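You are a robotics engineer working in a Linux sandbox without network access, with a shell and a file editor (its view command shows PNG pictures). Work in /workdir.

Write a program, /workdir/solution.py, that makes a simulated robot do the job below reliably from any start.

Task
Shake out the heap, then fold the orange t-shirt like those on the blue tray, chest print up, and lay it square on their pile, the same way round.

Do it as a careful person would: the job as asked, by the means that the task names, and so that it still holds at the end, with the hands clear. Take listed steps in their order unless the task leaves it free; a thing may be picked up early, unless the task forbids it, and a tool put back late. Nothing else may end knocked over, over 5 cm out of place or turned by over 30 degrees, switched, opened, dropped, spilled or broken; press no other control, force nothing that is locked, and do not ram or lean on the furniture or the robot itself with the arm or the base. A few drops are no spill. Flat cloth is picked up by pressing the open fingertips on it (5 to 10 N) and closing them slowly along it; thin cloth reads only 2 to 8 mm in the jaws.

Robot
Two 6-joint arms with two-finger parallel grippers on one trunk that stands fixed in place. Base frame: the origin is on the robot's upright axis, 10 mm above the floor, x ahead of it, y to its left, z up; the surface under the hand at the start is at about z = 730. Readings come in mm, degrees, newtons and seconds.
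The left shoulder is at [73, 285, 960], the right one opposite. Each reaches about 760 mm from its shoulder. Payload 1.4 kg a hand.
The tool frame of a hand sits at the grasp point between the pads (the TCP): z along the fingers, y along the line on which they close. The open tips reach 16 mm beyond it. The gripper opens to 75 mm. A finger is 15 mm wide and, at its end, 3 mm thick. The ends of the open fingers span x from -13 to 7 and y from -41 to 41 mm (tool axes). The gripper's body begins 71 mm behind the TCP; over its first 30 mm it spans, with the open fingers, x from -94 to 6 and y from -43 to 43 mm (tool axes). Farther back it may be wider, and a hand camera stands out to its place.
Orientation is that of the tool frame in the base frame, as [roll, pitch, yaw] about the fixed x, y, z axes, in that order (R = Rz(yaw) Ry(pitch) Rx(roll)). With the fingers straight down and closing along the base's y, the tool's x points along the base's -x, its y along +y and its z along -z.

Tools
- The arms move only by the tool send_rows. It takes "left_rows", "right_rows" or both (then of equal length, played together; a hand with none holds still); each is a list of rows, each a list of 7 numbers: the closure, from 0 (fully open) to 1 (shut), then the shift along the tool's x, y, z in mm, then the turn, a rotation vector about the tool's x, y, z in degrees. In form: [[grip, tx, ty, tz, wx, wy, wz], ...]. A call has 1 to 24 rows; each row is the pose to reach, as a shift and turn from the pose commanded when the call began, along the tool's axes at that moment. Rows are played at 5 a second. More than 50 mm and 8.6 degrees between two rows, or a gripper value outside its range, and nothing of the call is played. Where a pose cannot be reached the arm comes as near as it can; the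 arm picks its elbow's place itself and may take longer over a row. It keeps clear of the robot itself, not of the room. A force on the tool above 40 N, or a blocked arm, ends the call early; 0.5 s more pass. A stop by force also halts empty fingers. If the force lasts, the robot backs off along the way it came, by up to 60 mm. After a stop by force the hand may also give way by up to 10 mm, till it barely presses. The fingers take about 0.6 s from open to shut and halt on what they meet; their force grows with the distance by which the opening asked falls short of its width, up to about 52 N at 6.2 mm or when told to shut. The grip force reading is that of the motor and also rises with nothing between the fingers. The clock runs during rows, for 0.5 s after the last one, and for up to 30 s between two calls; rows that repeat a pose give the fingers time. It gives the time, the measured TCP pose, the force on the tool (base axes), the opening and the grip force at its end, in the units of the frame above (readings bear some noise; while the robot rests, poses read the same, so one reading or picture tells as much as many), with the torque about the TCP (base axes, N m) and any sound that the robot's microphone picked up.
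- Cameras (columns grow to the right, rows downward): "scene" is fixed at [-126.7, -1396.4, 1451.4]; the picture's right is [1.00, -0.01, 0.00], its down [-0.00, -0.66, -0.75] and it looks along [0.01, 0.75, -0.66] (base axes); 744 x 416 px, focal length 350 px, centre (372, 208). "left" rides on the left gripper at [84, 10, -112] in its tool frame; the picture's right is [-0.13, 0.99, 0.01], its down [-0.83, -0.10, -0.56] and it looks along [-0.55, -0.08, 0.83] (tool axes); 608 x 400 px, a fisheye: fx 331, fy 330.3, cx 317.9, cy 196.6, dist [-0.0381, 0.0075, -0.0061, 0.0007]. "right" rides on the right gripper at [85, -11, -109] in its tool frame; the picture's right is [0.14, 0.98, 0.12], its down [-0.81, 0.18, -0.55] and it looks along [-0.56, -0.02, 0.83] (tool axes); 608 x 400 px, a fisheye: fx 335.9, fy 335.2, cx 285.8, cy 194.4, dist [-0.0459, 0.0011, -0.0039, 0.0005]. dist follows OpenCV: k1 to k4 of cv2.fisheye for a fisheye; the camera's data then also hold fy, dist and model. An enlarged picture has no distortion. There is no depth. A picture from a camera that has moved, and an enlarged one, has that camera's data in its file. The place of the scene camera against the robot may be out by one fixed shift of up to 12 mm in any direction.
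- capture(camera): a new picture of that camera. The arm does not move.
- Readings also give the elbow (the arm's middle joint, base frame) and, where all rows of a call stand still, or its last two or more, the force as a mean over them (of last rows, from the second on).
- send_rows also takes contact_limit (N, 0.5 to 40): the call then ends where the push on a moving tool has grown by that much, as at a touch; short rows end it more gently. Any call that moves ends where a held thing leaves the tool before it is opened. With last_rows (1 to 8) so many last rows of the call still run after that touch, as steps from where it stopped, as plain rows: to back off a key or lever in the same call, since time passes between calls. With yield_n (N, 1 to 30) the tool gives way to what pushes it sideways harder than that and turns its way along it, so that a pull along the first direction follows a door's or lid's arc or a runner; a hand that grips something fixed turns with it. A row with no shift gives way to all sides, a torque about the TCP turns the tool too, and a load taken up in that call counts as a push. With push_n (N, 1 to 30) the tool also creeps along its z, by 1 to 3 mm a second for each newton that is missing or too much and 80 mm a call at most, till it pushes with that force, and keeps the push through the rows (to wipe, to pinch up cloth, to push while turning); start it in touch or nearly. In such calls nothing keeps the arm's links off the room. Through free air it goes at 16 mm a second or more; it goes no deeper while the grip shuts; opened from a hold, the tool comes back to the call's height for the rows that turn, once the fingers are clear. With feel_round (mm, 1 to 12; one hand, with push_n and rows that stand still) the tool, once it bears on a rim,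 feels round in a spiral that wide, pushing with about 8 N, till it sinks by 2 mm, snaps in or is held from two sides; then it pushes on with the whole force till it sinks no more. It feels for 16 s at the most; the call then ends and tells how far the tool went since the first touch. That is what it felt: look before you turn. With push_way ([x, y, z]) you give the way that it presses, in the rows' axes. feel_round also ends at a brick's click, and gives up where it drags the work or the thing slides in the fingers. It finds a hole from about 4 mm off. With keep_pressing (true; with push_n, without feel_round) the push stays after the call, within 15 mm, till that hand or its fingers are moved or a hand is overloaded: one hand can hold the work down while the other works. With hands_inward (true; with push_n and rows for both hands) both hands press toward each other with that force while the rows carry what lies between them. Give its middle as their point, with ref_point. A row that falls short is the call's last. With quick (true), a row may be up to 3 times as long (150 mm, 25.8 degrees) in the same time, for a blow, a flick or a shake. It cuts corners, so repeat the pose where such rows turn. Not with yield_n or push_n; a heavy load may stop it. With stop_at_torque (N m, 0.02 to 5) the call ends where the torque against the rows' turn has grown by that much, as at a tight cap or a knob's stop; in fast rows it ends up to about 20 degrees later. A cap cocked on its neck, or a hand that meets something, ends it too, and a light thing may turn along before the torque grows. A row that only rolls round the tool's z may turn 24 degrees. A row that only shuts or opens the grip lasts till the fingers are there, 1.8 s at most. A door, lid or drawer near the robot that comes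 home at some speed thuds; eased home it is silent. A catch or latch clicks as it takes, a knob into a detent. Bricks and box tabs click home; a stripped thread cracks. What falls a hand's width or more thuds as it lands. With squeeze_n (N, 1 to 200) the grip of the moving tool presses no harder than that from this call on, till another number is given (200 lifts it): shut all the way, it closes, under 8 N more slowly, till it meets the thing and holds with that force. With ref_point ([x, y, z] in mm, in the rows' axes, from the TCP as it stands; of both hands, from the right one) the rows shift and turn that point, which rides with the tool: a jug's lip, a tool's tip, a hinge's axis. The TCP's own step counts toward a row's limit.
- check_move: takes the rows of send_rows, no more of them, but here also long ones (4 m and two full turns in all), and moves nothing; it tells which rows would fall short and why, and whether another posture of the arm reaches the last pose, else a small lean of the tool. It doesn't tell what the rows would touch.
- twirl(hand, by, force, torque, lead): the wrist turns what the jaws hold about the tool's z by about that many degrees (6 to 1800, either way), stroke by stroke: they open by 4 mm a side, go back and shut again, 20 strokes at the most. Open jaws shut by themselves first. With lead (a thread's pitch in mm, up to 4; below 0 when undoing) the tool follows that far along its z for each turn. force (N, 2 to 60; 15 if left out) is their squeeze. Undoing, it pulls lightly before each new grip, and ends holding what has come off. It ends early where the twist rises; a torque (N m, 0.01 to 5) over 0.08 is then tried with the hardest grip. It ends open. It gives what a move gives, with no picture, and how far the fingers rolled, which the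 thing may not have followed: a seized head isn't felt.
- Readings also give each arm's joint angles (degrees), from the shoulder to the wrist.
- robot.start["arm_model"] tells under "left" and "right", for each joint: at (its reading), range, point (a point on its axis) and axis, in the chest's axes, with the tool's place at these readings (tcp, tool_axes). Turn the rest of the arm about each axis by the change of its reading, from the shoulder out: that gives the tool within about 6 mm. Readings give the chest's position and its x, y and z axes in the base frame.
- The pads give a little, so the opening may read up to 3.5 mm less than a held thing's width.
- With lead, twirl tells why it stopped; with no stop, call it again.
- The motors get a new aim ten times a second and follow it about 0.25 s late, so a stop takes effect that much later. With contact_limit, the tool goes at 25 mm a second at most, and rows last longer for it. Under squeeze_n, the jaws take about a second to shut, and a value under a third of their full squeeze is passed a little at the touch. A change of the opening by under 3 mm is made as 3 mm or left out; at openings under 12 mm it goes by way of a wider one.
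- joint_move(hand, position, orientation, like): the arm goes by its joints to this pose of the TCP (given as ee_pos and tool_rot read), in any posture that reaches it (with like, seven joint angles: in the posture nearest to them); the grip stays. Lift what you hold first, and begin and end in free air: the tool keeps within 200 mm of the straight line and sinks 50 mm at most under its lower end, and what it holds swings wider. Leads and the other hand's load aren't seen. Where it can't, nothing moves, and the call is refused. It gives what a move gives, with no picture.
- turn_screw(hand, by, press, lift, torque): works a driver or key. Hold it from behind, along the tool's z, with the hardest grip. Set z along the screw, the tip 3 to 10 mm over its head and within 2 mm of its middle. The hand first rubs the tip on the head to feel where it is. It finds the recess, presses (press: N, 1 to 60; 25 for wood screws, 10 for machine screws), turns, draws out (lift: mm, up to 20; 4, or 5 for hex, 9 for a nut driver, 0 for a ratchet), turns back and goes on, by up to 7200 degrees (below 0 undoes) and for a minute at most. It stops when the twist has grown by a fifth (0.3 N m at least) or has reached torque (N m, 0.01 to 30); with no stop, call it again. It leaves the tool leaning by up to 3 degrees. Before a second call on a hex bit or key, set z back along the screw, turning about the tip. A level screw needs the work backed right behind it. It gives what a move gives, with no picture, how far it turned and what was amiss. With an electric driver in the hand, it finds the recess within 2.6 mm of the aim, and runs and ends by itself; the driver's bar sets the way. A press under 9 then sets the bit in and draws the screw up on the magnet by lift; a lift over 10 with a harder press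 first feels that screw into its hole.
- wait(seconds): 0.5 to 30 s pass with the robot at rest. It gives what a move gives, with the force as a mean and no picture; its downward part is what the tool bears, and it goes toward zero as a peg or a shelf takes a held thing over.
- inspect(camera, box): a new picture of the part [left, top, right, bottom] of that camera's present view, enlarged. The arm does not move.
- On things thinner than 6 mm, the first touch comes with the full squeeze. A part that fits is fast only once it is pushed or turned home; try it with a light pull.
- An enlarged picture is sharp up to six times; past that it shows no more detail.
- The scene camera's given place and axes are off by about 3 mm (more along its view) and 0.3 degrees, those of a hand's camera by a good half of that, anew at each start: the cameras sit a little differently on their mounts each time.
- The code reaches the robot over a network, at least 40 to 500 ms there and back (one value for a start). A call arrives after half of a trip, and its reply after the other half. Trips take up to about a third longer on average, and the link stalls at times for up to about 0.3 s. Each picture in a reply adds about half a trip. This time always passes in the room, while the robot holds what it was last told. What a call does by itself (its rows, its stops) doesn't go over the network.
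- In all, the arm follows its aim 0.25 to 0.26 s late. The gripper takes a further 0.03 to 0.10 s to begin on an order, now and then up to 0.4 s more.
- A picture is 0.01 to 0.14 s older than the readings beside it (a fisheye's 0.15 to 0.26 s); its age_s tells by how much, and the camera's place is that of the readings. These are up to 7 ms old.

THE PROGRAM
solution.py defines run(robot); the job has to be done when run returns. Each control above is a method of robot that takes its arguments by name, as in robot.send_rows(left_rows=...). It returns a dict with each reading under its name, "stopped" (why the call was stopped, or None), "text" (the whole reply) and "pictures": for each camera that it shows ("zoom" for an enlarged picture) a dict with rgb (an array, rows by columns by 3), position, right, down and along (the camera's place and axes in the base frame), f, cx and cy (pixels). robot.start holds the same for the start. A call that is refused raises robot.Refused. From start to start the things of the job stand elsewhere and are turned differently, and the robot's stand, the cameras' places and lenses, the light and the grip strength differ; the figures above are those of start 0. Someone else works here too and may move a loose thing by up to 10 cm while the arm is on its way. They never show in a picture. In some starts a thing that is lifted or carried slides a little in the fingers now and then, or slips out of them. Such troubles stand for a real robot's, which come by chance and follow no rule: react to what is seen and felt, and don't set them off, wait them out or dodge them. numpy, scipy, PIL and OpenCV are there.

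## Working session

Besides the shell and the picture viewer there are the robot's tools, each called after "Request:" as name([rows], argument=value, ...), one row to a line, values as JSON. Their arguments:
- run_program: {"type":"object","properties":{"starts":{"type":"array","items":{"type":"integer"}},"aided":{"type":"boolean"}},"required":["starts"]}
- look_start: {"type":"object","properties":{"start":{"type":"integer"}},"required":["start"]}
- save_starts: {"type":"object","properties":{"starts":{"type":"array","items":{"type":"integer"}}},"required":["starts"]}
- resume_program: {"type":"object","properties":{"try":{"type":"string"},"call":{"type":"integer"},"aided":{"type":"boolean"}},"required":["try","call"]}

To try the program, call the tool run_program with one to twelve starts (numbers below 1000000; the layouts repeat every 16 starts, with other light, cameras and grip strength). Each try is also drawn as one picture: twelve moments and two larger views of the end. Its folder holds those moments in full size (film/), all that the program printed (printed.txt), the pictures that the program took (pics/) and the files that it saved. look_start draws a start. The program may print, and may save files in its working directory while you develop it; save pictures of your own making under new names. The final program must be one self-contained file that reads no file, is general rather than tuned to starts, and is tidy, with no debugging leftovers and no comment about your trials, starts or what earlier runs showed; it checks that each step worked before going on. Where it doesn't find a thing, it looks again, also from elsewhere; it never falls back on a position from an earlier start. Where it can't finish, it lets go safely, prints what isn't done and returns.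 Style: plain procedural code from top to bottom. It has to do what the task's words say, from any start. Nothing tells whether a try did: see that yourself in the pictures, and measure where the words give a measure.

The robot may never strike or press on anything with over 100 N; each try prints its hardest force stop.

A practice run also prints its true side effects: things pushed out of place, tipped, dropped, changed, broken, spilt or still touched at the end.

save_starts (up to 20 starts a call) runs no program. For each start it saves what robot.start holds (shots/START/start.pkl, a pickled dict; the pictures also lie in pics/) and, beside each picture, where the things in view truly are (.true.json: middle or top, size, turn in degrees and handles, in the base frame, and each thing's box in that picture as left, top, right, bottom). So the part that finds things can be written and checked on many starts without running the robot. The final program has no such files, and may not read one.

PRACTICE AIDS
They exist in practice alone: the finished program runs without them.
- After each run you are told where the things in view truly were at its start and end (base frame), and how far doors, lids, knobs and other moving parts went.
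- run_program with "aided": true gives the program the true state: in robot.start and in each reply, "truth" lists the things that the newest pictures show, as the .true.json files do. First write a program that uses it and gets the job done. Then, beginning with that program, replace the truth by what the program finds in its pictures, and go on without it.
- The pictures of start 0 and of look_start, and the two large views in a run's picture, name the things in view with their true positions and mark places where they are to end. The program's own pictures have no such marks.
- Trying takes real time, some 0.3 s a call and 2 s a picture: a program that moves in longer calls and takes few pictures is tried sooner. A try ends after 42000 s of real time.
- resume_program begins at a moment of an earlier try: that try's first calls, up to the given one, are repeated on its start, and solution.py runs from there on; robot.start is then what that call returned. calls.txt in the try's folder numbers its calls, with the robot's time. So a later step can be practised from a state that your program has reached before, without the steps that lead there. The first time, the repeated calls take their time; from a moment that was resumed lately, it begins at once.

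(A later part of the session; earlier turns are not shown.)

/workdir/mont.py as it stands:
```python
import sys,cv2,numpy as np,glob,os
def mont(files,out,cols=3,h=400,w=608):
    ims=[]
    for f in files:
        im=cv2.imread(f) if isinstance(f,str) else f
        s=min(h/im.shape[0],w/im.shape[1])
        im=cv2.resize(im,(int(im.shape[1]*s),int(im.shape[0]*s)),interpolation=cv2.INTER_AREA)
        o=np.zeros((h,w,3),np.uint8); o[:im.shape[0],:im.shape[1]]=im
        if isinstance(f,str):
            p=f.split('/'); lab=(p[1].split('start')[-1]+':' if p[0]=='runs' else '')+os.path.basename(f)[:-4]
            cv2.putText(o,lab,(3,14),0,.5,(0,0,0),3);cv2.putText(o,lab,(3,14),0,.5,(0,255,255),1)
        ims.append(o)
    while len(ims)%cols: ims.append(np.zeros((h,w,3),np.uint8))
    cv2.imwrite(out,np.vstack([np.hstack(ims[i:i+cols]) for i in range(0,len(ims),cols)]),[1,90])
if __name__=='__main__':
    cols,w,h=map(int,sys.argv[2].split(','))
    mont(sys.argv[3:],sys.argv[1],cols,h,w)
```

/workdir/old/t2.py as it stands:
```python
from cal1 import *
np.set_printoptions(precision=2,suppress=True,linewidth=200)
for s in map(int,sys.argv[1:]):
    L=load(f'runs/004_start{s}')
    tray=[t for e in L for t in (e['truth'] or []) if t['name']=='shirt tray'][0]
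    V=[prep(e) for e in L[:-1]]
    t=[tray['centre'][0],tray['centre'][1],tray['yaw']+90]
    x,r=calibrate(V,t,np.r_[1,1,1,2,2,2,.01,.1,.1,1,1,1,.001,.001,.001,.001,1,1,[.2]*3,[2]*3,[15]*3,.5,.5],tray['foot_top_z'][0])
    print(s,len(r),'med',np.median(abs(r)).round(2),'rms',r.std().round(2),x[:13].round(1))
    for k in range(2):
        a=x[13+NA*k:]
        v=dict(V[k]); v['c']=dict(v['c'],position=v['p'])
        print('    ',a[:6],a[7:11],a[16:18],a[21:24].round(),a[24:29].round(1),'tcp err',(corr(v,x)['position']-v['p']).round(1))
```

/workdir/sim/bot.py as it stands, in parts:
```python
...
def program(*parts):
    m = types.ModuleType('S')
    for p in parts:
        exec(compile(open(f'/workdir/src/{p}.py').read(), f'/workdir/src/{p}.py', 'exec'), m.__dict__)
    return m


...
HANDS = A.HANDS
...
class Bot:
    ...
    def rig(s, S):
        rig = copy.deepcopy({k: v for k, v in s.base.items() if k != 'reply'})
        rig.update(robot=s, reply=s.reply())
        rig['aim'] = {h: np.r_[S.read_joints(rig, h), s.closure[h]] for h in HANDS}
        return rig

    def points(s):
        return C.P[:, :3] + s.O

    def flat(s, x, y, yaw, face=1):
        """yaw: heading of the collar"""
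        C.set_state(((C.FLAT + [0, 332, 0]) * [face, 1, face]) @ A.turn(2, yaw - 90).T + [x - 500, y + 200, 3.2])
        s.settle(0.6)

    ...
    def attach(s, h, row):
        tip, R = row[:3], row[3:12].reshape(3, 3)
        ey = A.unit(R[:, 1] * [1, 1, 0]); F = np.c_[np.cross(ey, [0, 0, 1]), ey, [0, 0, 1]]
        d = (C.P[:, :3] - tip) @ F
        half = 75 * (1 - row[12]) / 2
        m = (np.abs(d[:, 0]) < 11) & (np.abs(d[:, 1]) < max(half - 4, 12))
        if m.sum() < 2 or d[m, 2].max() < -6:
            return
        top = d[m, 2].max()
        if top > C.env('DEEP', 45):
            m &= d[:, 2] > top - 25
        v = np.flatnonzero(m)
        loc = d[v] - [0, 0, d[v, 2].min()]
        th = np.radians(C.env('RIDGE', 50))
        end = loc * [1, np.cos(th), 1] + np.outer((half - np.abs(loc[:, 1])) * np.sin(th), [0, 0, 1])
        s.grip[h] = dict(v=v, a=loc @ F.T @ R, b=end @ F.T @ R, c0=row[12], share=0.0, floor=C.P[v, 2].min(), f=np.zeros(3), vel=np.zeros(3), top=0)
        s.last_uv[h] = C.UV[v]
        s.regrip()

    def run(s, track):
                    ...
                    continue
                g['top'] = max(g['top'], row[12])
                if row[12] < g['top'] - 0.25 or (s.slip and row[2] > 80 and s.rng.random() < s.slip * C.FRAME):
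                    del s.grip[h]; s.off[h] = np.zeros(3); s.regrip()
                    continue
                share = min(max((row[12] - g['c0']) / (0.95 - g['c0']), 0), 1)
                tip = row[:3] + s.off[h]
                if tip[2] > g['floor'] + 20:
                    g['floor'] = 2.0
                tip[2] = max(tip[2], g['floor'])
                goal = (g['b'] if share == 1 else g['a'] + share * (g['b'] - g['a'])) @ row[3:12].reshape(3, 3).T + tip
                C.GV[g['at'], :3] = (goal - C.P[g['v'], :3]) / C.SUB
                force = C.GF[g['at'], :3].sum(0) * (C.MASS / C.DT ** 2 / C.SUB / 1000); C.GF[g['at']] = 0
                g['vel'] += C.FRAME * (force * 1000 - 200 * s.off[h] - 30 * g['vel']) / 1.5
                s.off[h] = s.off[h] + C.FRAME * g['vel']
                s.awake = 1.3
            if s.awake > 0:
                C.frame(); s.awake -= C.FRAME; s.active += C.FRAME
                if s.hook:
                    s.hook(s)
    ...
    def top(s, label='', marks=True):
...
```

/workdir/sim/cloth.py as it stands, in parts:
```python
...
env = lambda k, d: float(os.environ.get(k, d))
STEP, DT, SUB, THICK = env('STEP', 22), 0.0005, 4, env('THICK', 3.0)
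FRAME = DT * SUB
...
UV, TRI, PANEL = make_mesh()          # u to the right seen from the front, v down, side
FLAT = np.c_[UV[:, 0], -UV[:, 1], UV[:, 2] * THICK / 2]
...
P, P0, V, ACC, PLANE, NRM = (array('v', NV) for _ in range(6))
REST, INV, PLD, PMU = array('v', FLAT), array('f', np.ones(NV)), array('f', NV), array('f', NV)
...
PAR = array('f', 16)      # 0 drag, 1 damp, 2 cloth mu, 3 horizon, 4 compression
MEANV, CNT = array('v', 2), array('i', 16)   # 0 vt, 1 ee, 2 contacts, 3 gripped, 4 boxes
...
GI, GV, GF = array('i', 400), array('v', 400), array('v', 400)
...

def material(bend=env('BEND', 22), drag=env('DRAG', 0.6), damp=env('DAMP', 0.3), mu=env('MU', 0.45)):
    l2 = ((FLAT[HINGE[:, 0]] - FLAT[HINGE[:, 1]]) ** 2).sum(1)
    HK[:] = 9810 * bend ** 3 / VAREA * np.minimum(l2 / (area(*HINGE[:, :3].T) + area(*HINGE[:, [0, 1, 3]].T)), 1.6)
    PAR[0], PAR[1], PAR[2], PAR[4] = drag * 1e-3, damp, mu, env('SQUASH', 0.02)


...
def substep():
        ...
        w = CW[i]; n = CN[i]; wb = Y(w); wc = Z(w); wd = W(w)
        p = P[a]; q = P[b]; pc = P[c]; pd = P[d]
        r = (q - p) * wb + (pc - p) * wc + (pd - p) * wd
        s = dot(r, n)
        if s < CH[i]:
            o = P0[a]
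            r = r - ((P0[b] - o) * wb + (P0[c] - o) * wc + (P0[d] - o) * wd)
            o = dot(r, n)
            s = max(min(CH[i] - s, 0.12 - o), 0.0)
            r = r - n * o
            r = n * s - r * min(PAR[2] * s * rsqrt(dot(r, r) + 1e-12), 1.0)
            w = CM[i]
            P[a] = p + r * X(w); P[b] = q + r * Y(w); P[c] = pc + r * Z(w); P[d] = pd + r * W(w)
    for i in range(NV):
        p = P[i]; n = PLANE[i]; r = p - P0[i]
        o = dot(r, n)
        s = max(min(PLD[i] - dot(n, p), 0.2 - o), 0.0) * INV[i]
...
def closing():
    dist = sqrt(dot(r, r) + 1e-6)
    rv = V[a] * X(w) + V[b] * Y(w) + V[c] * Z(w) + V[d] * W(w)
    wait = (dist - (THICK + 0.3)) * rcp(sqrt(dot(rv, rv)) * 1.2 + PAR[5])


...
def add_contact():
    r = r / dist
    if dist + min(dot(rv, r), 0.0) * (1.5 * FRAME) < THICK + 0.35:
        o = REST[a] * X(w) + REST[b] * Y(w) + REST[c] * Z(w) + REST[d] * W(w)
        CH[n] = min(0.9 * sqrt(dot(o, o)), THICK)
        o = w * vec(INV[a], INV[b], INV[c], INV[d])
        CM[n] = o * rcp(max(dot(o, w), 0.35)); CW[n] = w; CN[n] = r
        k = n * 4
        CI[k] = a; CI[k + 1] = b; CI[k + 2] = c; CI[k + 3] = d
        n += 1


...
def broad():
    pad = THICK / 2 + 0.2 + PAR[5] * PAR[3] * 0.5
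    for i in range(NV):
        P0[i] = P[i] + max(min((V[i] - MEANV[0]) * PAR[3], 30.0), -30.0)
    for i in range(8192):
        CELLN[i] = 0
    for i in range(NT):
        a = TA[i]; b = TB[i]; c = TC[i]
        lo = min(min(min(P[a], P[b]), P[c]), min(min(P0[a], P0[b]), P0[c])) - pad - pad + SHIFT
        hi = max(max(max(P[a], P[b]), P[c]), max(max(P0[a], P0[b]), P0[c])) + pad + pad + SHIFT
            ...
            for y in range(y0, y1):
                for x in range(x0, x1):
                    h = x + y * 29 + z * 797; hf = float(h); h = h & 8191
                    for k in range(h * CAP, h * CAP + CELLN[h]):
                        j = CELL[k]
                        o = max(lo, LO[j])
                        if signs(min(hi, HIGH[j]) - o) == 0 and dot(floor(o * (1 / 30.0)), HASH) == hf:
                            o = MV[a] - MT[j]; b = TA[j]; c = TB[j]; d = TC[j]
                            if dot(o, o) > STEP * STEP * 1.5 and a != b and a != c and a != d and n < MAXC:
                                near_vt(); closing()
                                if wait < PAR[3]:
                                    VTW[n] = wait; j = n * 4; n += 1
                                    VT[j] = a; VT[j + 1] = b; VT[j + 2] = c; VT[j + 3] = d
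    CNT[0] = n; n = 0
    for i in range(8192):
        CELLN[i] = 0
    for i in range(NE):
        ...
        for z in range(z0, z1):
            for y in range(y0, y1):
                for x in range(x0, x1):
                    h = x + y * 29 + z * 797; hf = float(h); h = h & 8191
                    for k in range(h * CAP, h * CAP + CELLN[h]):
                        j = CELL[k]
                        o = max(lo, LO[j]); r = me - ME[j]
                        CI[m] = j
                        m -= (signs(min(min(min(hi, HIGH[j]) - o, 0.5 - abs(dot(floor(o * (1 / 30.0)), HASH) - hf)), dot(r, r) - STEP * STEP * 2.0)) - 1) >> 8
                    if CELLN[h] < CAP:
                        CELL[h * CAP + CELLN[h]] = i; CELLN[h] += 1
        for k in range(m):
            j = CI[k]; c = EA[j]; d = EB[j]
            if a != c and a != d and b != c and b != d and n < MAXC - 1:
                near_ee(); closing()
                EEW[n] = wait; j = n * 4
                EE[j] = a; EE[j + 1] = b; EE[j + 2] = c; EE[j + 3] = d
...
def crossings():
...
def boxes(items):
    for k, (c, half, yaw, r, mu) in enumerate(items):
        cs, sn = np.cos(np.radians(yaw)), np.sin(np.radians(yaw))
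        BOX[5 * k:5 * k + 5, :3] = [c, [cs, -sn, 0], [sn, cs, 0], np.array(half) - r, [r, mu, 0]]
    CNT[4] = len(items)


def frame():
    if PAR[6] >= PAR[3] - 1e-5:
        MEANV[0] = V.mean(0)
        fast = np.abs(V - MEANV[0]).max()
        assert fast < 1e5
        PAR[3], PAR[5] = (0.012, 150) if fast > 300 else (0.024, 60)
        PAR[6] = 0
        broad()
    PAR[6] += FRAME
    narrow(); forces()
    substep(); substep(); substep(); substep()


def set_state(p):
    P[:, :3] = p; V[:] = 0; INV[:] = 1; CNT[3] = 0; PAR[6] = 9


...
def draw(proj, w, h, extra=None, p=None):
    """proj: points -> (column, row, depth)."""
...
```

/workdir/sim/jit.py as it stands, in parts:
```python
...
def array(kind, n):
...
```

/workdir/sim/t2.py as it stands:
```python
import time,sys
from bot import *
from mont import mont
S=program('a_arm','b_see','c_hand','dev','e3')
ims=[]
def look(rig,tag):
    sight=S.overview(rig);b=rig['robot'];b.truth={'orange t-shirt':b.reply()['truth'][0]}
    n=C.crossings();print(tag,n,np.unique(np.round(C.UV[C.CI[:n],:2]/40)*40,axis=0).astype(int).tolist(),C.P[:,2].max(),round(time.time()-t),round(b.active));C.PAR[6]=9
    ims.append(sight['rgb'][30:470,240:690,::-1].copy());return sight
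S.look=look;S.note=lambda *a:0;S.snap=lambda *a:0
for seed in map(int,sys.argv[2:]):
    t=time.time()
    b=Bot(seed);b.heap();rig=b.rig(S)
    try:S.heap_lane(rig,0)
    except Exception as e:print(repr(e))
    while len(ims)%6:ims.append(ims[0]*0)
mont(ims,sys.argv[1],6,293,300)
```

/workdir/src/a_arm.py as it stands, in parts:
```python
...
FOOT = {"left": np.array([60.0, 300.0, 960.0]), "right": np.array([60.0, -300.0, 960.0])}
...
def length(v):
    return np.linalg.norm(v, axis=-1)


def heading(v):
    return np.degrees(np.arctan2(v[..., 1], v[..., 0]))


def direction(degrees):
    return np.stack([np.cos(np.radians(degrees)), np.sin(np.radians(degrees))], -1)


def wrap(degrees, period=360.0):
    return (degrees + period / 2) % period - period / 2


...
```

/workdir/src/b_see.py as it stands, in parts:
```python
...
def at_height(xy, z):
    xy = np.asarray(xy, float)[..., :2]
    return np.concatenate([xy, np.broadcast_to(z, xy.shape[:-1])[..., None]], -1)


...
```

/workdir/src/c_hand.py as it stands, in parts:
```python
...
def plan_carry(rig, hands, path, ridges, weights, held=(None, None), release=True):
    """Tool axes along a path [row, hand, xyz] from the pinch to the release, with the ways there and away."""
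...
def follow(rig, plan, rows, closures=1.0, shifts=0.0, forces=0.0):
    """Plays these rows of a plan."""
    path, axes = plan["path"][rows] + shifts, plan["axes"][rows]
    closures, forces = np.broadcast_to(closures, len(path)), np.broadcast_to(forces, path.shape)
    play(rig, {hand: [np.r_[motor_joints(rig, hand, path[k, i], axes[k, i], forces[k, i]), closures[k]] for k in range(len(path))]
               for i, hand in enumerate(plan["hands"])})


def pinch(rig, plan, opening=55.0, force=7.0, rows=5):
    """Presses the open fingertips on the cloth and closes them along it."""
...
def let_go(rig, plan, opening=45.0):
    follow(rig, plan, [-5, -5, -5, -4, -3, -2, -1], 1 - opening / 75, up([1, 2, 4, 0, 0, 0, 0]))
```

View /workdir/v/m.jpg

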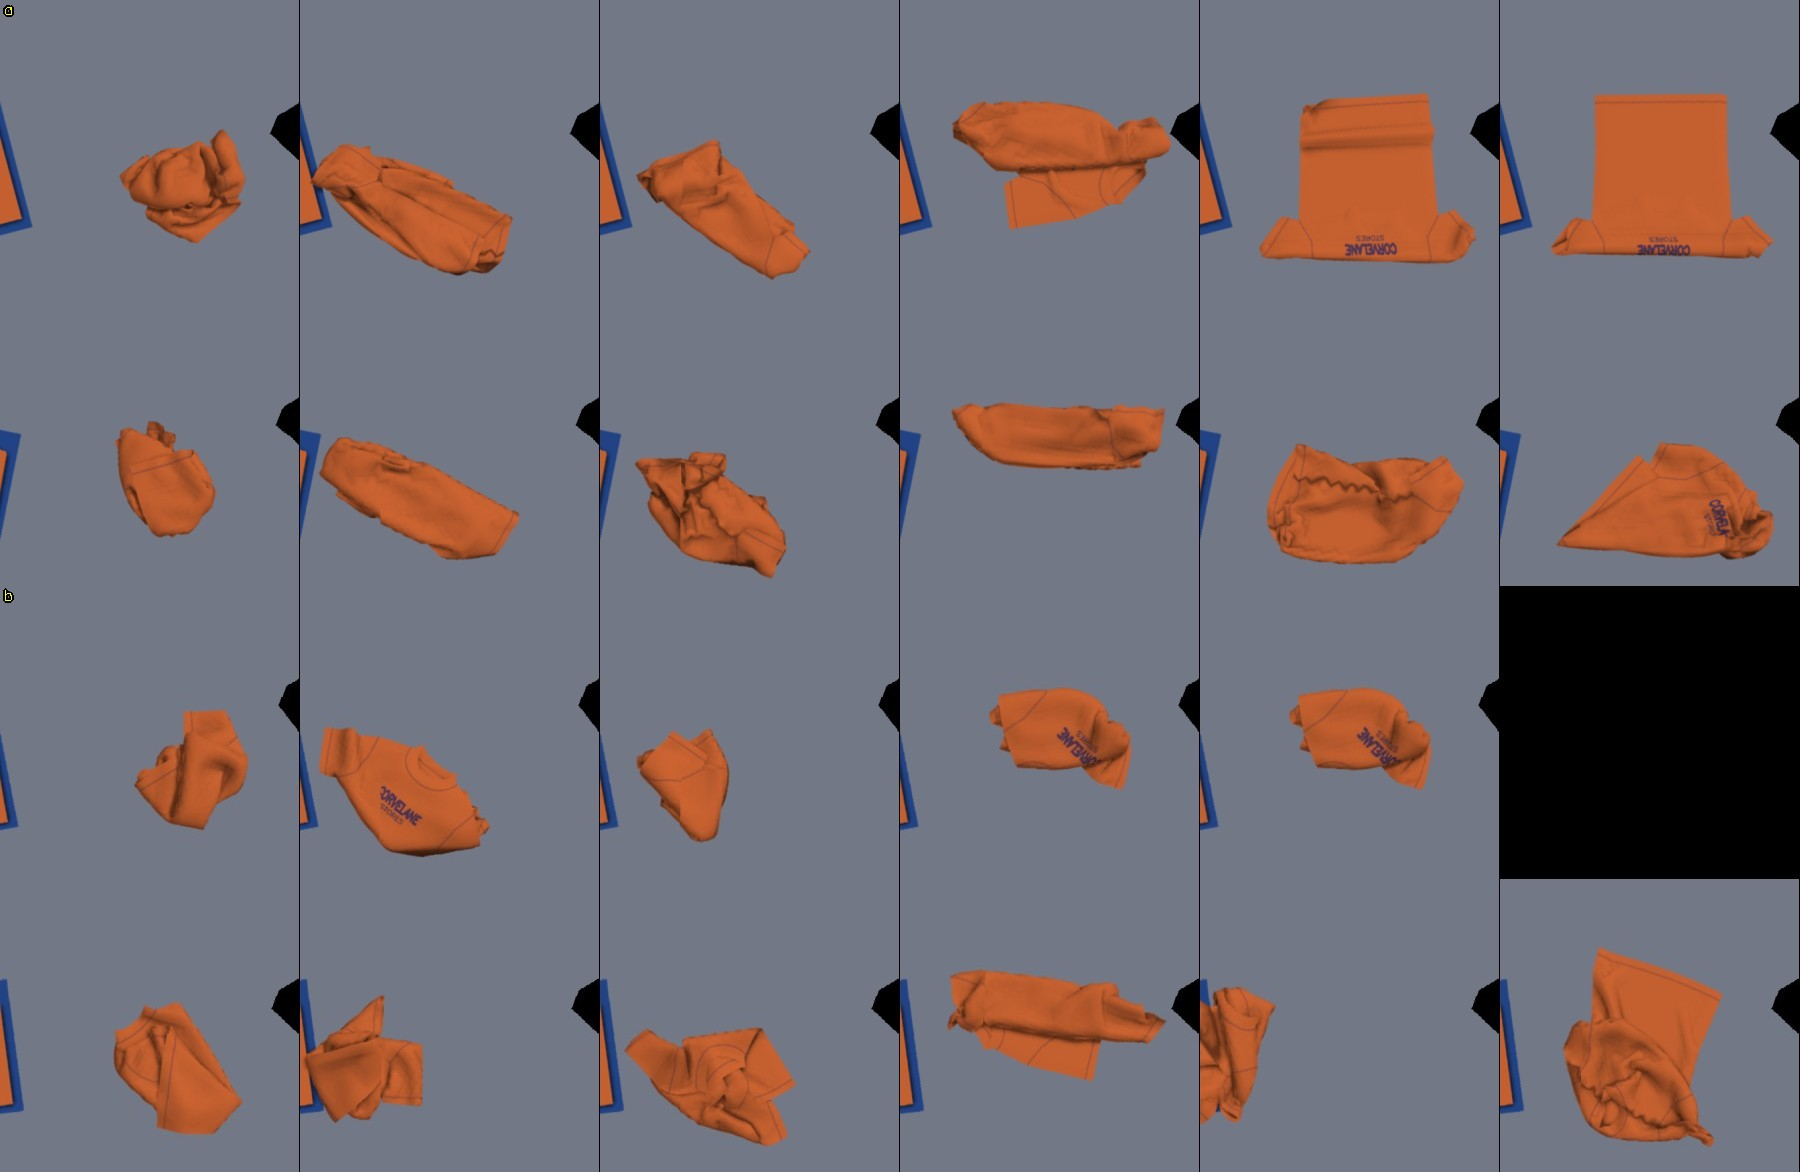

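```bash
cd /workdir/sim && sed -i "s/STEP, DT, SUB, THICK = env('STEP', 22), 0.0005, 4, env('THICK', 3.0)/STEP, DT, SUB, THICK = env('STEP', 20), env('DT', 0.0005), int(env('SUB', 4)), env('THICK', 3.0)\nMARG, REC, EXC, VM, HOR = env('MARG', .3), env('REC', .12), env('EXC', 1), env('VM', 1), env('HOR', 1)/; s/THICK + 0.35/THICK + MARG/; s/THICK + 0.3)/THICK + MARG)/; s/0.12 - o/REC - o/; s/STEP \* STEP \* 1.5/STEP * STEP * 1.5 * EXC/; s/STEP \* STEP \* 2.0/STEP * STEP * 2.0 * EXC/; s/(0.012, 150) if fast > 300 else (0.024, 60)/(0.012 * HOR, 150 * VM) if fast > 300 else (0.024 * HOR, 60 * VM)/; s/THICK \/ 2 + 0.2 +/THICK \/ 2 + MARG \/ 2 +/; s/env('BEND', 22)/env('BEND', 17)/" cloth.py && cat > t3.py <<'E'
import time,sys
from cloth import *
boxes([((0,0,-100),(1900,1900,100),0,15,.6)])
out=[];t=time.time()
def run(T,v=None):
    for i in range(int(T/FRAME)):
        if v is not None: GV[:CNT[3],:3]=np.array(v)*DT*2*np.sin(np.pi*i*FRAME/T)**2
        frame()
    out.append(crossings());PAR[6]=9
for c in ([150,600],[0,300],[-280,200]):
    set_state(FLAT+[-c[0],c[1],4])
    g=np.flatnonzero(np.linalg.norm(UV[:,:2]-c,axis=1)<20);CNT[3]=len(g);GI[:len(g)]=g;INV[g]=0
    run(1.3,[0,0,600]);run(.4,[300,0,0]);run(.4,[-300,0,0]);run(1.2,[0,0,-550]);CNT[3]=0;INV[:]=1;run(.7)
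print(sys.argv[1:],round((time.time()-t)/12,2),out)
E
export OMP_NUM_THREADS=1; printf '%s\n' A=1 MARG=1.5 REC=0.6 EXC=0.1 VM=4 HOR=0.3 SUB=1 MU=0 THICK=4.5 SQUASH=0.3 "EXC=0.1 REC=0.6" "EXC=0.1 REC=0.6 MARG=1.5 VM=3 HOR=.5" | xargs -P2 -I{} sh -c 'env {} python3 t3.py {}'
```

```text
['A=1'] 0.58 [0, 0, 0, 14, 14, 24, 24, 24, 44, 52, 0, 4, 0, 0, 6]
['MARG=1.5'] 0.74 [0, 0, 0, 12, 9, 0, 0, 0, 5, 5, 0, 0, 0, 23, 23]
['REC=0.6'] 0.58 [0, 0, 0, 9, 13, 24, 24, 24, 41, 38, 0, 0, 0, 12, 10]
['EXC=0.1'] 0.63 [0, 0, 0, 0, 0, 24, 24, 24, 24, 24, 0, 4, 0, 8, 8]
['VM=4'] 1.04 [4, 4, 4, 41, 40, 0, 0, 0, 9, 7, 0, 4, 0, 4, 6]
['HOR=0.3'] 0.87 [2, 2, 2, 7, 9, 0, 0, 0, 16, 10, 0, 4, 0, 5, 8]
['MU=0'] 0.63 [0, 0, 0, 4, 8, 28, 28, 28, 51, 52, 0, 0, 0, 47, 46]
['SUB=1'] 1.33 [692, 691, 694, 810, 1000, 1000, 1000, 1000, 1000, 1000, 1000, 1000, 1000, 1000, 1000]
['THICK=4.5'] 0.61 [0, 0, 0, 13, 9, 12, 12, 12, 18, 20, 0, 0, 0, 11, 12]
['SQUASH=0.3'] 0.44 [0, 0, 0, 62, 68, 0, 0, 6, 74, 49, 0, 0, 0, 34, 25]
['EXC=0.1', 'REC=0.6'] 0.58 [0, 0, 0, 5, 5, 24, 24, 24, 32, 32, 0, 0, 0, 0, 0]
['EXC=0.1', 'REC=0.6', 'MARG=1.5', 'VM=3', 'HOR=.5'] 1.16 [0, 0, 0, 0, 0, 0, 0, 0, 0, 0, 0, 0, 0, 0, 0]
```

```bash
cd /workdir/sim && sed -i "s/env('MARG', .3), env('REC', .12), env('EXC', 1)/env('MARG', 1.5), env('REC', .6), env('EXC', .1)/" cloth.py; export OMP_NUM_THREADS=1; printf '%s\n' A=1 MARG=1 "THICK=4 MARG=1" "THICK=4" VM=2 HOR=.6 SQUASH=0.005 "REC=2" | xargs -P2 -I{} sh -c 'env {} python3 t3.py {}'; rm heaps/*;  (python3 t2.py /tmp/a.jpg 0 1 > /tmp/a.log &  THICK=4 python3 t2.py /tmp/b.jpg 2 3; wait); cat /tmp/a.log; cd ..; python3 mont.py v/m.jpg 1,1800,586 /tmp/a.jpg /tmp/b.jpg
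```

```text
['MARG=1'] 0.68 [0, 0, 0, 0, 0, 24, 24, 24, 24, 24, 0, 0, 0, 0, 0]
['A=1'] 0.73 [0, 0, 0, 0, 0, 24, 24, 24, 24, 24, 0, 0, 0, 0, 0]
['THICK=4', 'MARG=1'] 0.7 [0, 0, 0, 0, 0, 0, 0, 0, 0, 0, 0, 0, 0, 0, 0]
['THICK=4'] 0.77 [0, 0, 0, 0, 0, 0, 0, 0, 0, 0, 0, 0, 0, 0, 0]
['HOR=.6'] 0.79 [0, 0, 0, 3, 3, 0, 0, 0, 0, 0, 0, 0, 0, 0, 0]
['VM=2'] 0.9 [0, 0, 0, 0, 0, 0, 0, 0, 0, 0, 0, 0, 0, 0, 0]
['REC=2'] 0.72 [0, 0, 0, 0, 0, 24, 24, 24, 24, 24, 0, 0, 0, 4, 4]
['SQUASH=0.005'] 0.87 [0, 0, 0, 0, 0, 0, 0, 0, 0, 0, 0, 0, 0, 0, 0]
heap 0 [] 116.977394 4 0
s1 0 [] 60.87233 12 11
s2 201 [[-120, 40], [-120, 80], [-120, 120], [-120, 160], [-80, 0], [-80, 40], [-80, 80], [-80, 120], [-80, 160], [-40, 0], [-40, 40], [-40, 80], [-40, 120], [0, 0], [0, 40], [0, 80], [0, 120], [40, 40], [40, 80], [40, 120], [80, 40], [80, 80], [80, 120]] 110.08931 21 23
d3 197 [[-160, 80], [-160, 120], [-120, 40], [-120, 80], [-120, 120], [-120, 160], [-80, 0], [-80, 40], [-80, 80], [-80, 120], [-80, 160], [-40, 0], [-40, 40], [-40, 80], [-40, 120], [0, 0], [0, 40], [0, 80], [0, 120], [40, 40], [40, 80], [40, 120], [80, 40], [80, 80], [80, 120]] 81.69511 31 36
a4 178 [[-160, 40], [-160, 80], [-160, 120], [-120, 40], [-120, 80], [-120, 120], [-80, 0], [-80, 40], [-80, 80], [-80, 120], [-40, 0], [-40, 40], [-40, 80], [-40, 120], [0, 0], [0, 40], [0, 80], [40, 40], [40, 80], [40, 120], [80, 40], [80, 80], [80, 120]] 69.806595 40 49
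a5 179 [[-160, 40], [-160, 80], [-160, 120], [-120, 40], [-120, 80], [-120, 120], [-80, 0], [-80, 40], [-80, 80], [-80, 120], [-40, 0], [-40, 40], [-40, 80], [-40, 120], [0, 0], [0, 40], [0, 80], [0, 120], [40, 40], [40, 80], [40, 120], [80, 40], [80, 80], [80, 120]] 26.158867 49 62
heap 0 [] 117.242226 4 0
s1 0 [] 85.60566 12 11
s2 4 [[80, 680]] 76.38571 20 22
d3 44 [[-80, 40], [-80, 80], [-40, 40], [-40, 80], [80, 640], [80, 680], [120, 600], [160, 560], [160, 600], [160, 640], [160, 680], [200, 640]] 70.972176 29 35
a4 72 [[-80, 40], [-80, 80], [-40, 40], [-40, 80], [80, 640], [80, 680], [120, 600], [120, 640], [160, 560], [160, 600], [160, 640], [160, 680], [200, 240], [200, 280], [200, 640], [240, 240], [240, 280]] 65.36579 37 48
a5 66 [[-80, 40], [-80, 80], [-40, 40], [-40, 80], [80, 640], [80, 680], [120, 600], [160, 560], [160, 600], [160, 640], [160, 680], [200, 240], [200, 280], [200, 640], [200, 680], [240, 240], [240, 280]] 51.401295 45 60
heap 0 [] 82.443146 5 0
s1 0 [] 88.51172 14 11
s2 0 [] 78.96985 23 22
d3 0 [] 58.167225 31 34
a4 0 [] 20.07441 40 47
a5 0 [] 29.90304 47 59
heap 8 [[200, 120], [240, 120]] 99.51873 4 0
s1 8 [[200, 120], [240, 120]] 62.200806 12 11
s2 1000 [[-320, 160], [-320, 200], [-320, 240], [-280, 120], [-280, 160], [-280, 200], [-280, 240], [-280, 280], [-280, 320], [-240, 160], [-240, 200], [-240, 240], [-240, 280], [-200, 120], [-200, 160], [-200, 200], [-200, 240], [-200, 280], [-200, 320], [-200, 360], [-200, 400], [-200, 440], [-200, 560], [-200, 600], [-200, 680], [-160, 160], [-160, 200], [-160, 240], [-160, 320], [-160, 360], [-160, 400], [-160, 440], [-160, 480], [-160, 560], [-160, 600], [-160, 640], [-160, 680], [-120, 40], [-120, 160], [-120, 200], [-120, 240], [-120, 280], [-120, 320], [-120, 360], [-120, 400], [-120, 440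], [-120, 480], [-120, 520], [-120, 560], [-120, 600], [-120, 640], [-80, 120], [-80, 160], [-80, 200], [-80, 240], [-80, 280], [-80, 320], [-80, 360], [-80, 400], [-80, 440], [-80, 480], [-80, 520], [-80, 560], [-80, 600], [-80, 640], [-80, 680], [-40, 40], [-40, 80], [-40, 120], [-40, 160], [-40, 200], [-40, 240], [-40, 280], [-40, 320], [-40, 400], [-40, 440], [-40, 480], [-40, 520], [-40, 560], [-40, 600], [-40, 680], [0, 80], [0, 160], [0, 200], [0, 240], [0, 280], [0, 320], [0, 360], [0, 400], [0, 440], [0, 480], [0, 520], [0, 560], [0, 600], [0, 640], [0, 680], [40, 40], [40, 160], [40, 240], [40, 280], [40, 320], [40, 360], [40, 400], [40, 440], [40, 480], [40, 520], [40, 560], [40, 600], [80, 40], [80, 80], [80, 160], [80, 200], [80, 240], [80, 280], [80, 320], [80, 360], [80, 400], [80, 440], [80, 480], [80, 520], [80, 560], [80, 600], [80, 680], [120, 40], [120, 120], [120, 160], [120, 200], [120, 280], [120, 320], [120, 360], [120, 400], [120, 440], [120, 480], [120, 520], [120, 560], [120, 600], [120, 640], [120, 680], [160, 80], [160, 160], [160, 200], [160, 240], [160, 280], [160, 320], [160, 360], [160, 400], [160, 480], [160, 520], [160, 560], [160, 600], [160, 680], [200, 120], [200, 160], [200, 200], [200, 240], [200, 280], [200, 320], [200, 400], [200, 520], [200, 560], [200, 600], [240, 120], [240, 160], [240, 200], [240, 240], [240, 280], [280, 120], [280, 160], [280, 200], [280, 240], [280, 280], [320, 200], [320, 240]] 118.06133 59 22
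d3 1000 [[-320, 160], [-320, 200], [-320, 240], [-280, 120], [-280, 160], [-280, 200], [-280, 240], [-280, 280], [-280, 320], [-240, 160], [-240, 240], [-240, 280], [-200, 160], [-200, 200], [-200, 240], [-200, 280], [-200, 320], [-200, 360], [-200, 400], [-200, 440], [-200, 480], [-200, 520], [-200, 560], [-200, 600], [-200, 640], [-160, 160], [-160, 200], [-160, 240], [-160, 280], [-160, 320], [-160, 360], [-160, 400], [-160, 440], [-160, 520], [-160, 560], [-160, 600], [-160, 640], [-120, 40], [-120, 160], [-120, 200], [-120, 240], [-120, 280], [-120, 320], [-120, 360], [-120, 400], [-120, 440], [-120, 480], [-120, 520], [-120, 560], [-120, 600], [-120, 640], [-80, 120], [-80, 160], [-80, 240], [-80, 280], [-80, 360], [-80, 400], [-80, 440], [-80, 480], [-80, 520], [-80, 560], [-80, 600], [-80, 640], [-80, 680], [-40, 40], [-40, 80], [-40, 120], [-40, 160], [-40, 200], [-40, 240], [-40, 280], [-40, 320], [-40, 400], [-40, 440], [-40, 480], [-40, 520], [-40, 560], [-40, 600], [-40, 680], [0, 80], [0, 160], [0, 200], [0, 240], [0, 280], [0, 320], [0, 360], [0, 400], [0, 440], [0, 480], [0, 520], [0, 560], [0, 600], [0, 640], [0, 680], [40, 40], [40, 160], [40, 200], [40, 240], [40, 280], [40, 320], [40, 360], [40, 440], [40, 480], [40, 520], [40, 560], [40, 600], [40, 640], [40, 680], [80, 40], [80, 80], [80, 160], [80, 200], [80, 280], [80, 320], [80, 360], [80, 400], [80, 440], [80, 480], [80, 520], [80, 560], [80, 600], [80, 680], [120, 40], [120, 120], [120, 160], [120, 200], [120, 280], [120, 320], [120, 360], [120, 400], [120, 440], [120, 480], [120, 520], [120, 560], [120, 600], [120, 640], [120, 680], [160, 80], [160, 160], [160, 200], [160, 240], [160, 280], [160, 320], [160, 360], [160, 400], [160, 480], [160, 520], [160, 560], [160, 600], [160, 640], [160, 680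], [200, 120], [200, 160], [200, 200], [200, 240], [200, 280], [200, 320], [200, 400], [200, 480], [200, 520], [200, 560], [200, 600], [240, 120], [240, 160], [240, 200], [240, 240], [240, 280], [280, 120], [280, 160], [280, 200], [280, 240], [280, 280], [280, 320], [320, 240]] 132.95134 98 33
Trouble('no room')
```

```bash
cd /workdir/sim && python3 - <<'E'
s=open('bot.py').read()
s=s.replace('''        th = np.radians(C.env('RIDGE', 50))
        end = loc * [1, np.cos(th), 1] + np.outer((half - np.abs(loc[:, 1])) * np.sin(th), [0, 0, 1])
''','''        r0 = C.env('RIDGE', 30) if top < 9 else 3000
        r = r0 + loc[:, 2]
        end = np.c_[loc[:, 0], r * np.sin(loc[:, 1] / r), r * np.cos(loc[:, 1] / r) - r0 + 12]
''')
s=s.replace("        if top > C.env('DEEP', 45):\n            m &= d[:, 2] > top - 25\n","")
s=s.replace("""                C.GV[g['at'], :3] =""","""                goal[:, 2] += max(3 - goal[:, 2].min(), 0)
                C.GV[g['at'], :3] =""")
open('bot.py','w').write(s)
E
sed -i "s/env('THICK', 3.0)/env('THICK', 3.5)/; s/env('MARG', 1.5), env('REC', .6)/env('MARG', 1.2), env('REC', .3)/; s/env('SQUASH', 0.02)/env('SQUASH', 0.01)/" cloth.py; sed -i 's/np.unique(np.round(C.UV\[C.CI\[:n\],:2\]\/40)\*40,axis=0).astype(int).tolist(),//' t2.py; export OMP_NUM_THREADS=1; rm heaps/*;  (python3 t2.py /tmp/a.jpg 0 1 4 > /tmp/a.log &  python3 t2.py /tmp/b.jpg 2 3 5; wait) | tr '\n' ';'; cat /tmp/a.log| tr '\n' ';'; cd ..; python3 mont.py v/m.jpg 1,1500,732 /tmp/a.jpg /tmp/b.jpg
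```

```text
heap 0 78.59089 5 0;s1 13 66.84434 13 11;s2 1000 104.81167 51 23;d3 1000 118.53434 84 34;Trouble('no room');heap 0 72.40686 4 0;s1 0 58.07493 13 11;s2 7 83.84985 21 22;d3 12 58.302013 30 35;a4 15 74.81538 44 52;TypeError('cannot unpack non-iterable NoneType object');heap 4 75.7547 5 0;s1 0 38.058685 13 11;s2 1000 90.76351 35 22;d3 1000 79.91712 54 33;Trouble('no room');heap 0 89.98025 4 0;s1 0 57.649696 12 11;s2 0 90.02792 20 22;d3 0 57.450333 28 34;a4 32 53.259293 36 46;a5 26 48.034138 44 59;heap 0 90.32243 5 0;s1 0 68.903984 12 11;s2 0 85.37783 21 22;d3 8 48.99819 30 36;a4 135 -639.8434 42 53;TypeError('cannot unpack non-iterable NoneType object');heap 0 106.436714 5 0;s1 2 54.83298 13 11;s2 2 79.33962 22 22;d3 31 63.726307 32 36;a4 37 64.26836 40 47;a5 46 75.73557 48 59;
```

View /workdir/v/m.jpg

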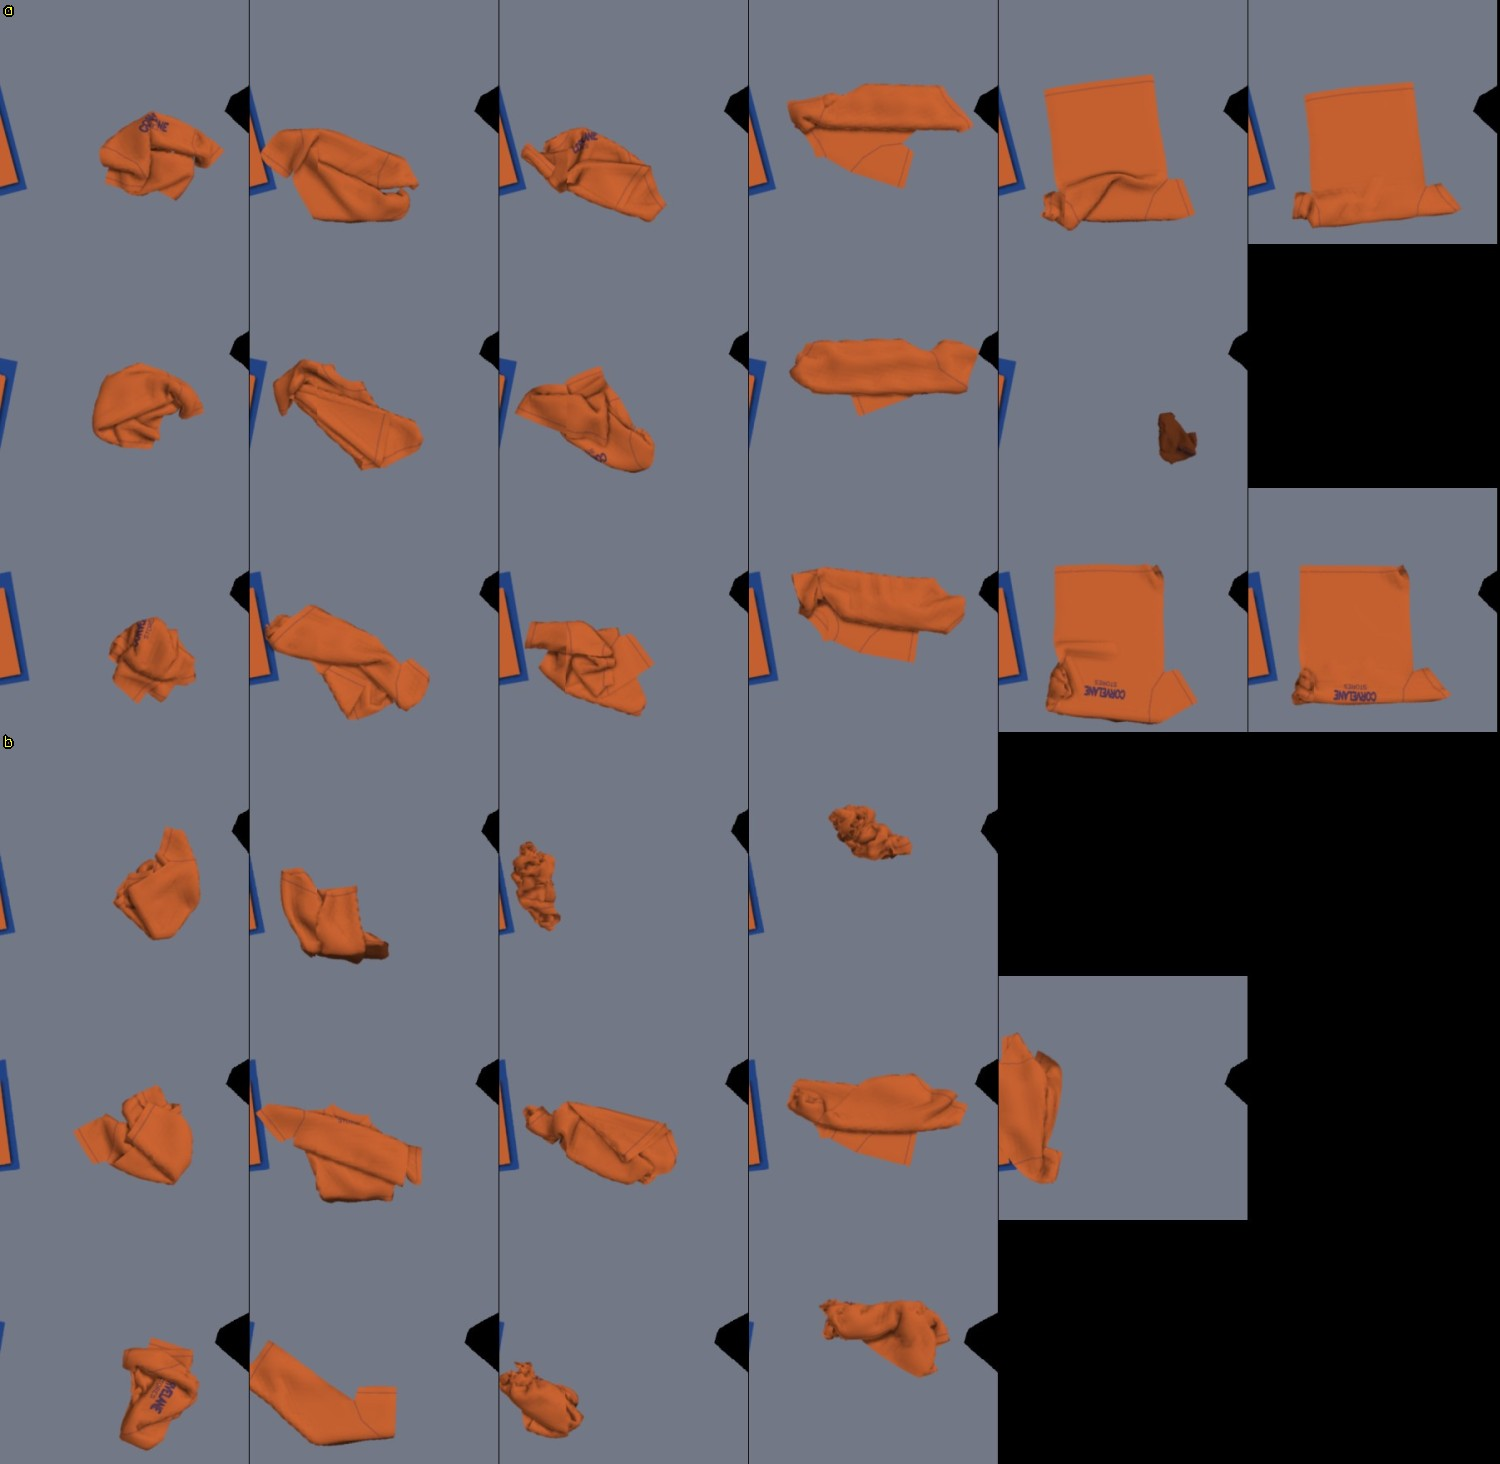

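```bash
cd /workdir/sim && python3 - <<'E'
s=open('bot.py').read()
s=s.replace("(np.abs(d[:, 1]) < max(half - 4, 12))\n","(np.abs(d[:, 1]) < max(half - 4, 12)) & (C.P[:, 2] > -3)\n")
if 'goal[:, 2] +=' not in s: print('missing')
s=s.replace("goal[:, 2] += max(3 - goal[:, 2].min(), 0)","""v = g['v']
                goal[:, 2] += max(((C.PLD[v] - (C.PLANE[v, :3] * goal).sum(1)) * (C.PLANE[v, 2] > 0.5)).max() + min(g['age'] * 2, 1) * g['lifted'] * 7, 0)
                goal = C.P[v, :3] + np.clip(goal - C.P[v, :3], -4, 4)""")
s=s.replace("vel=np.zeros(3), top=0)","vel=np.zeros(3), top=0, age=1, lifted=0)").replace("g['floor'] = 2.0","g['floor'] = 2.0; g['lifted'] = 1")
s=s.replace("    def flat(s,","""    def where(s, u, v):
        d = np.linalg.norm(C.UV[:, :2] - [u, v], axis=1) + 99 * (C.UV[:, 2] < 0)
        k = np.argsort(d)[:4]
        return np.array([u, v, 1]) @ np.linalg.lstsq(np.c_[C.UV[k, :2], np.ones(4)], s.points()[k], rcond=None)[0]

    def close(s, c, label='', mm=1.1):
        im = C.draw(lambda p: np.c_[225 + (c[1] - s.O[1] - p[:, 1]) / mm, 200 + (c[0] - s.O[0] - p[:, 0]) / mm, 2000 - p[:, 2]], 450, 400, s.extra)[..., ::-1].copy()
        cv2.putText(im, label, (4, 14), 0, .5, (0, 255, 255), 1)
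        return im

    def flat(s,""")
open('bot.py','w').write(s)
E
cat > f1.py <<'E'
import time,sys
from bot import *
from mont import mont
S=program('a_arm','b_see','c_hand')
globals().update({k:v for k,v in S.__dict__.items() if k[0]!='_'})
np.set_printoptions(precision=0,suppress=True,linewidth=200)
b=Bot(int(sys.argv[2]),film=0.6);rig=b.rig(S);z=rig['table_z']+3
b.view=dict(az=-75,el=20,mm=2.4,at=(0,100,220))
b.flat(540,-235,90);ims=[]
def op(spots,way,ridge):
    path=np.array(way);w=np.r_[3,np.full(len(path)-2,.3),3]
    plan=plan_carry(rig,HANDS,path,ridge,w);print(plan['room'],heading(plan['axes'][4,:,:,1])-90)
    pinch(rig,plan,opening=40);follow(rig,plan,slice(5,-4));let_go(rig,plan,35);ims.append(b.top(str(C.crossings())));C.PAR[6]=9
def line(u): return at_height(np.array([b.where(u,66),b.where(u,645)]),z)
sp=line(-132)
at=lambda x,h:np.c_[[x,x],sp[:,1],[z+h]*2]
x0=sp[0,0]
op(sp,[at(*p) for p in [(x0,0),(x0,60),(x0,190),(x0,320),(380,450),(330,570),(285,660),(255,690),(255,690),(255,690),(255,690),(255,670),(340,560),(470,518),(605,495),(549,620),(610,505),(620,369),(560,260),(470,160),(380,80),(310,35),(265,15)]],90)
sp=line(132);x0=sp[0,0]-264
op(sp,[sp]+[at(x0+r*np.cos(np.radians(a)),r*np.sin(np.radians(a))) for a,r in [(10,262),(30,258),(50,255),(70,255),(82,255),(84,255),(82,255),(70,255),(55,255),(40,255),(25,257),(12,260),(4,262)]],90)
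sp=at_height(np.array([b.where(-110,340),b.where(110,340)]),z)
d=length(sp[0]-sp[1]);u=np.r_[direction(b.pile_yaw),0];v=np.array([-u[1],u[0],0])
end=b.pile-165*u+[0,0,45]
sm=max(s for s in range(0,350,5) if length((end-d/2*v+s*u-FOOT['right'])[:2])<740);print('sm',sm)
h0=heading(sp[0]-sp[1]);m0=sp.mean(0)
pair=lambda m,hd:m+np.outer([.5,-.5],np.r_[direction(hd),0])*d
way=[(m0+[0,0,h],h0) for h in (0,40,110,190,270,340)]
m1=end+(sm-280)*u+[0,0,380]
for t in np.linspace(0,1,11)[1:]:
    t=t*t*(3-2*t);way.append(((m0+[0,0,400])*(1-t)+m1*t,h0+t*wrap(heading(v)-h0)))
way+=[(end+s*u+[0,0,h],heading(v)) for s,h in [(sm-280,380)]*4+[(sm-140,380),(sm,360),(sm,300),(sm-30,170),(sm/2-10,80),(0,20)]]
op(sp,[pair(*w) for w in way],np.array([w[1] for w in way])[:,None])
ims.append(b.close(b.pile))
mont(ims,sys.argv[1],4,360,450);mont(b.film,sys.argv[1][:-4]+'f.jpg',10,160,180)
E
export OMP_NUM_THREADS=1; (python3 f1.py /tmp/a.jpg 0 > /tmp/a.log &  python3 f1.py /tmp/b.jpg 1; wait) ; cat /tmp/a.log; cd ..; python3 -c "
import cv2,numpy as np
cv2.imwrite('v/m.jpg',np.vstack([cv2.imread('/tmp/'+f+'.jpg') for f in ('a','b','af')]))"
```

```text
[49. 57. 55. 48. 18. 47. 41. 31. 24. 20. 21. 24. 25. 26. 31. 39. 38. 38. 40.  8. 32. 41. 42. 45. 28. 16. 12. 16. 20. 24. 32.] [-85. -85.]
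[16. 15. 15. 15. 15. 16. 15. 14. 14. 12. 12. 13. 15. 15. 16. 16. 13. 12. 12. 12. 12. 13.] [-80.  85.]
sm 295
[27. 34. 38. 25.  9. 36. 41. 39. 30.  0. -4. 44. 52. 45. 34. 25. 17. 13. 13. 16. 19. 22. 25. 28. 40. 18. 28. 44. 38. 12. 14. 26. 34. 44.] [-39.   5.]
[50. 56. 54. 48. 18. 45. 41. 31. 24. 20. 21. 24. 25. 26. 31. 37. 34. 33. 35. 13. 32. 37. 37. 42. 28. 17. 12. 16. 20. 24. 31.] [-85. -85.]
[16. 16. 16. 16. 16. 18. 17. 16. 15. 13. 12. 13. 15. 15. 14. 13. 13. 13. 14. 14. 14. 14.] [-80.  85.]
sm 175
[ 43.  40.  34.  13.   5.  23.  45.  41.  35.   6. -10.  22.  46.  52.  41.  28.  21.  16.  10.  11.  13.  13.  14.  12.  27.  13.  26.  47.  44.  16.  28.  34.  37.  22.] [-45.  10.]
out of reach: arms meet, row 6Traceback (most recent call last):
  File "/workdir/sim/f1.py", line 32, in <module>
    op(sp,[pair(*w) for w in way],np.array([w[1] for w in way])[:,None])
    ~~^^^^^^^^^^^^^^^^^^^^^^^^^^^^^^^^^^^^^^^^^^^^^^^^^^^^^^^^^^^^^^^^^^
  File "/workdir/sim/f1.py", line 13, in op
    pinch(rig,plan,opening=40);follow(rig,plan,slice(5,-4));let_go(rig,plan,35);ims.append(b.top(str(C.crossings())));C.PAR[6]=9
                               ~~~~~~^^^^^^^^^^^^^^^^^^^^^^
  File "/workdir/src/c_hand.py", line 74, in follow
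    play(rig, {hand: [np.r_[motor_joints(rig, hand, path[k, i], axes[k, i], forces[k, i]), closures[k]] for k in range(len(path))]
    ~~~~^^^^^^^^^^^^^^^^^^^^^^^^^^^^^^^^^^^^^^^^^^^^^^^^^^^^^^^^^^^^^^^^^^^^^^^^^^^^^^^^^^^^^^^^^^^^^^^^^^^^^^^^^^^^^^^^^^^^^^^^^^
               for i, hand in enumerate(plan["hands"])})
               ^^^^^^^^^^^^^^^^^^^^^^^^^^^^^^^^^^^^^^^^^
  File "/workdir/src/a_arm.py", line 197, in play
    raise Trouble(f"a move ended early ({rig['reply']['stopped'] or 'it fell short'})")
S.Trouble: a move ended early (it fell short)
[ WARN:0@0.017] global loadsave.cpp:275 findDecoder imread_('/tmp/af.jpg'): can't open/read file: check file path/integrity
Traceback (most recent call last):
  File "<string>", line 3, in <module>
    cv2.imwrite('v/m.jpg',np.vstack([cv2.imread('/tmp/'+f+'.jpg') for f in ('a','b','af')]))
                          ~~~~~~~~~^^^^^^^^^^^^^^^^^^^^^^^^^^^^^^^^^^^^^^^^^^^^^^^^^^^^^^^^
ValueError: all the input arrays must have same number of dimensions, but the array at index 0 has 3 dimension(s) and the array at index 2 has 2 dimension(s)
```

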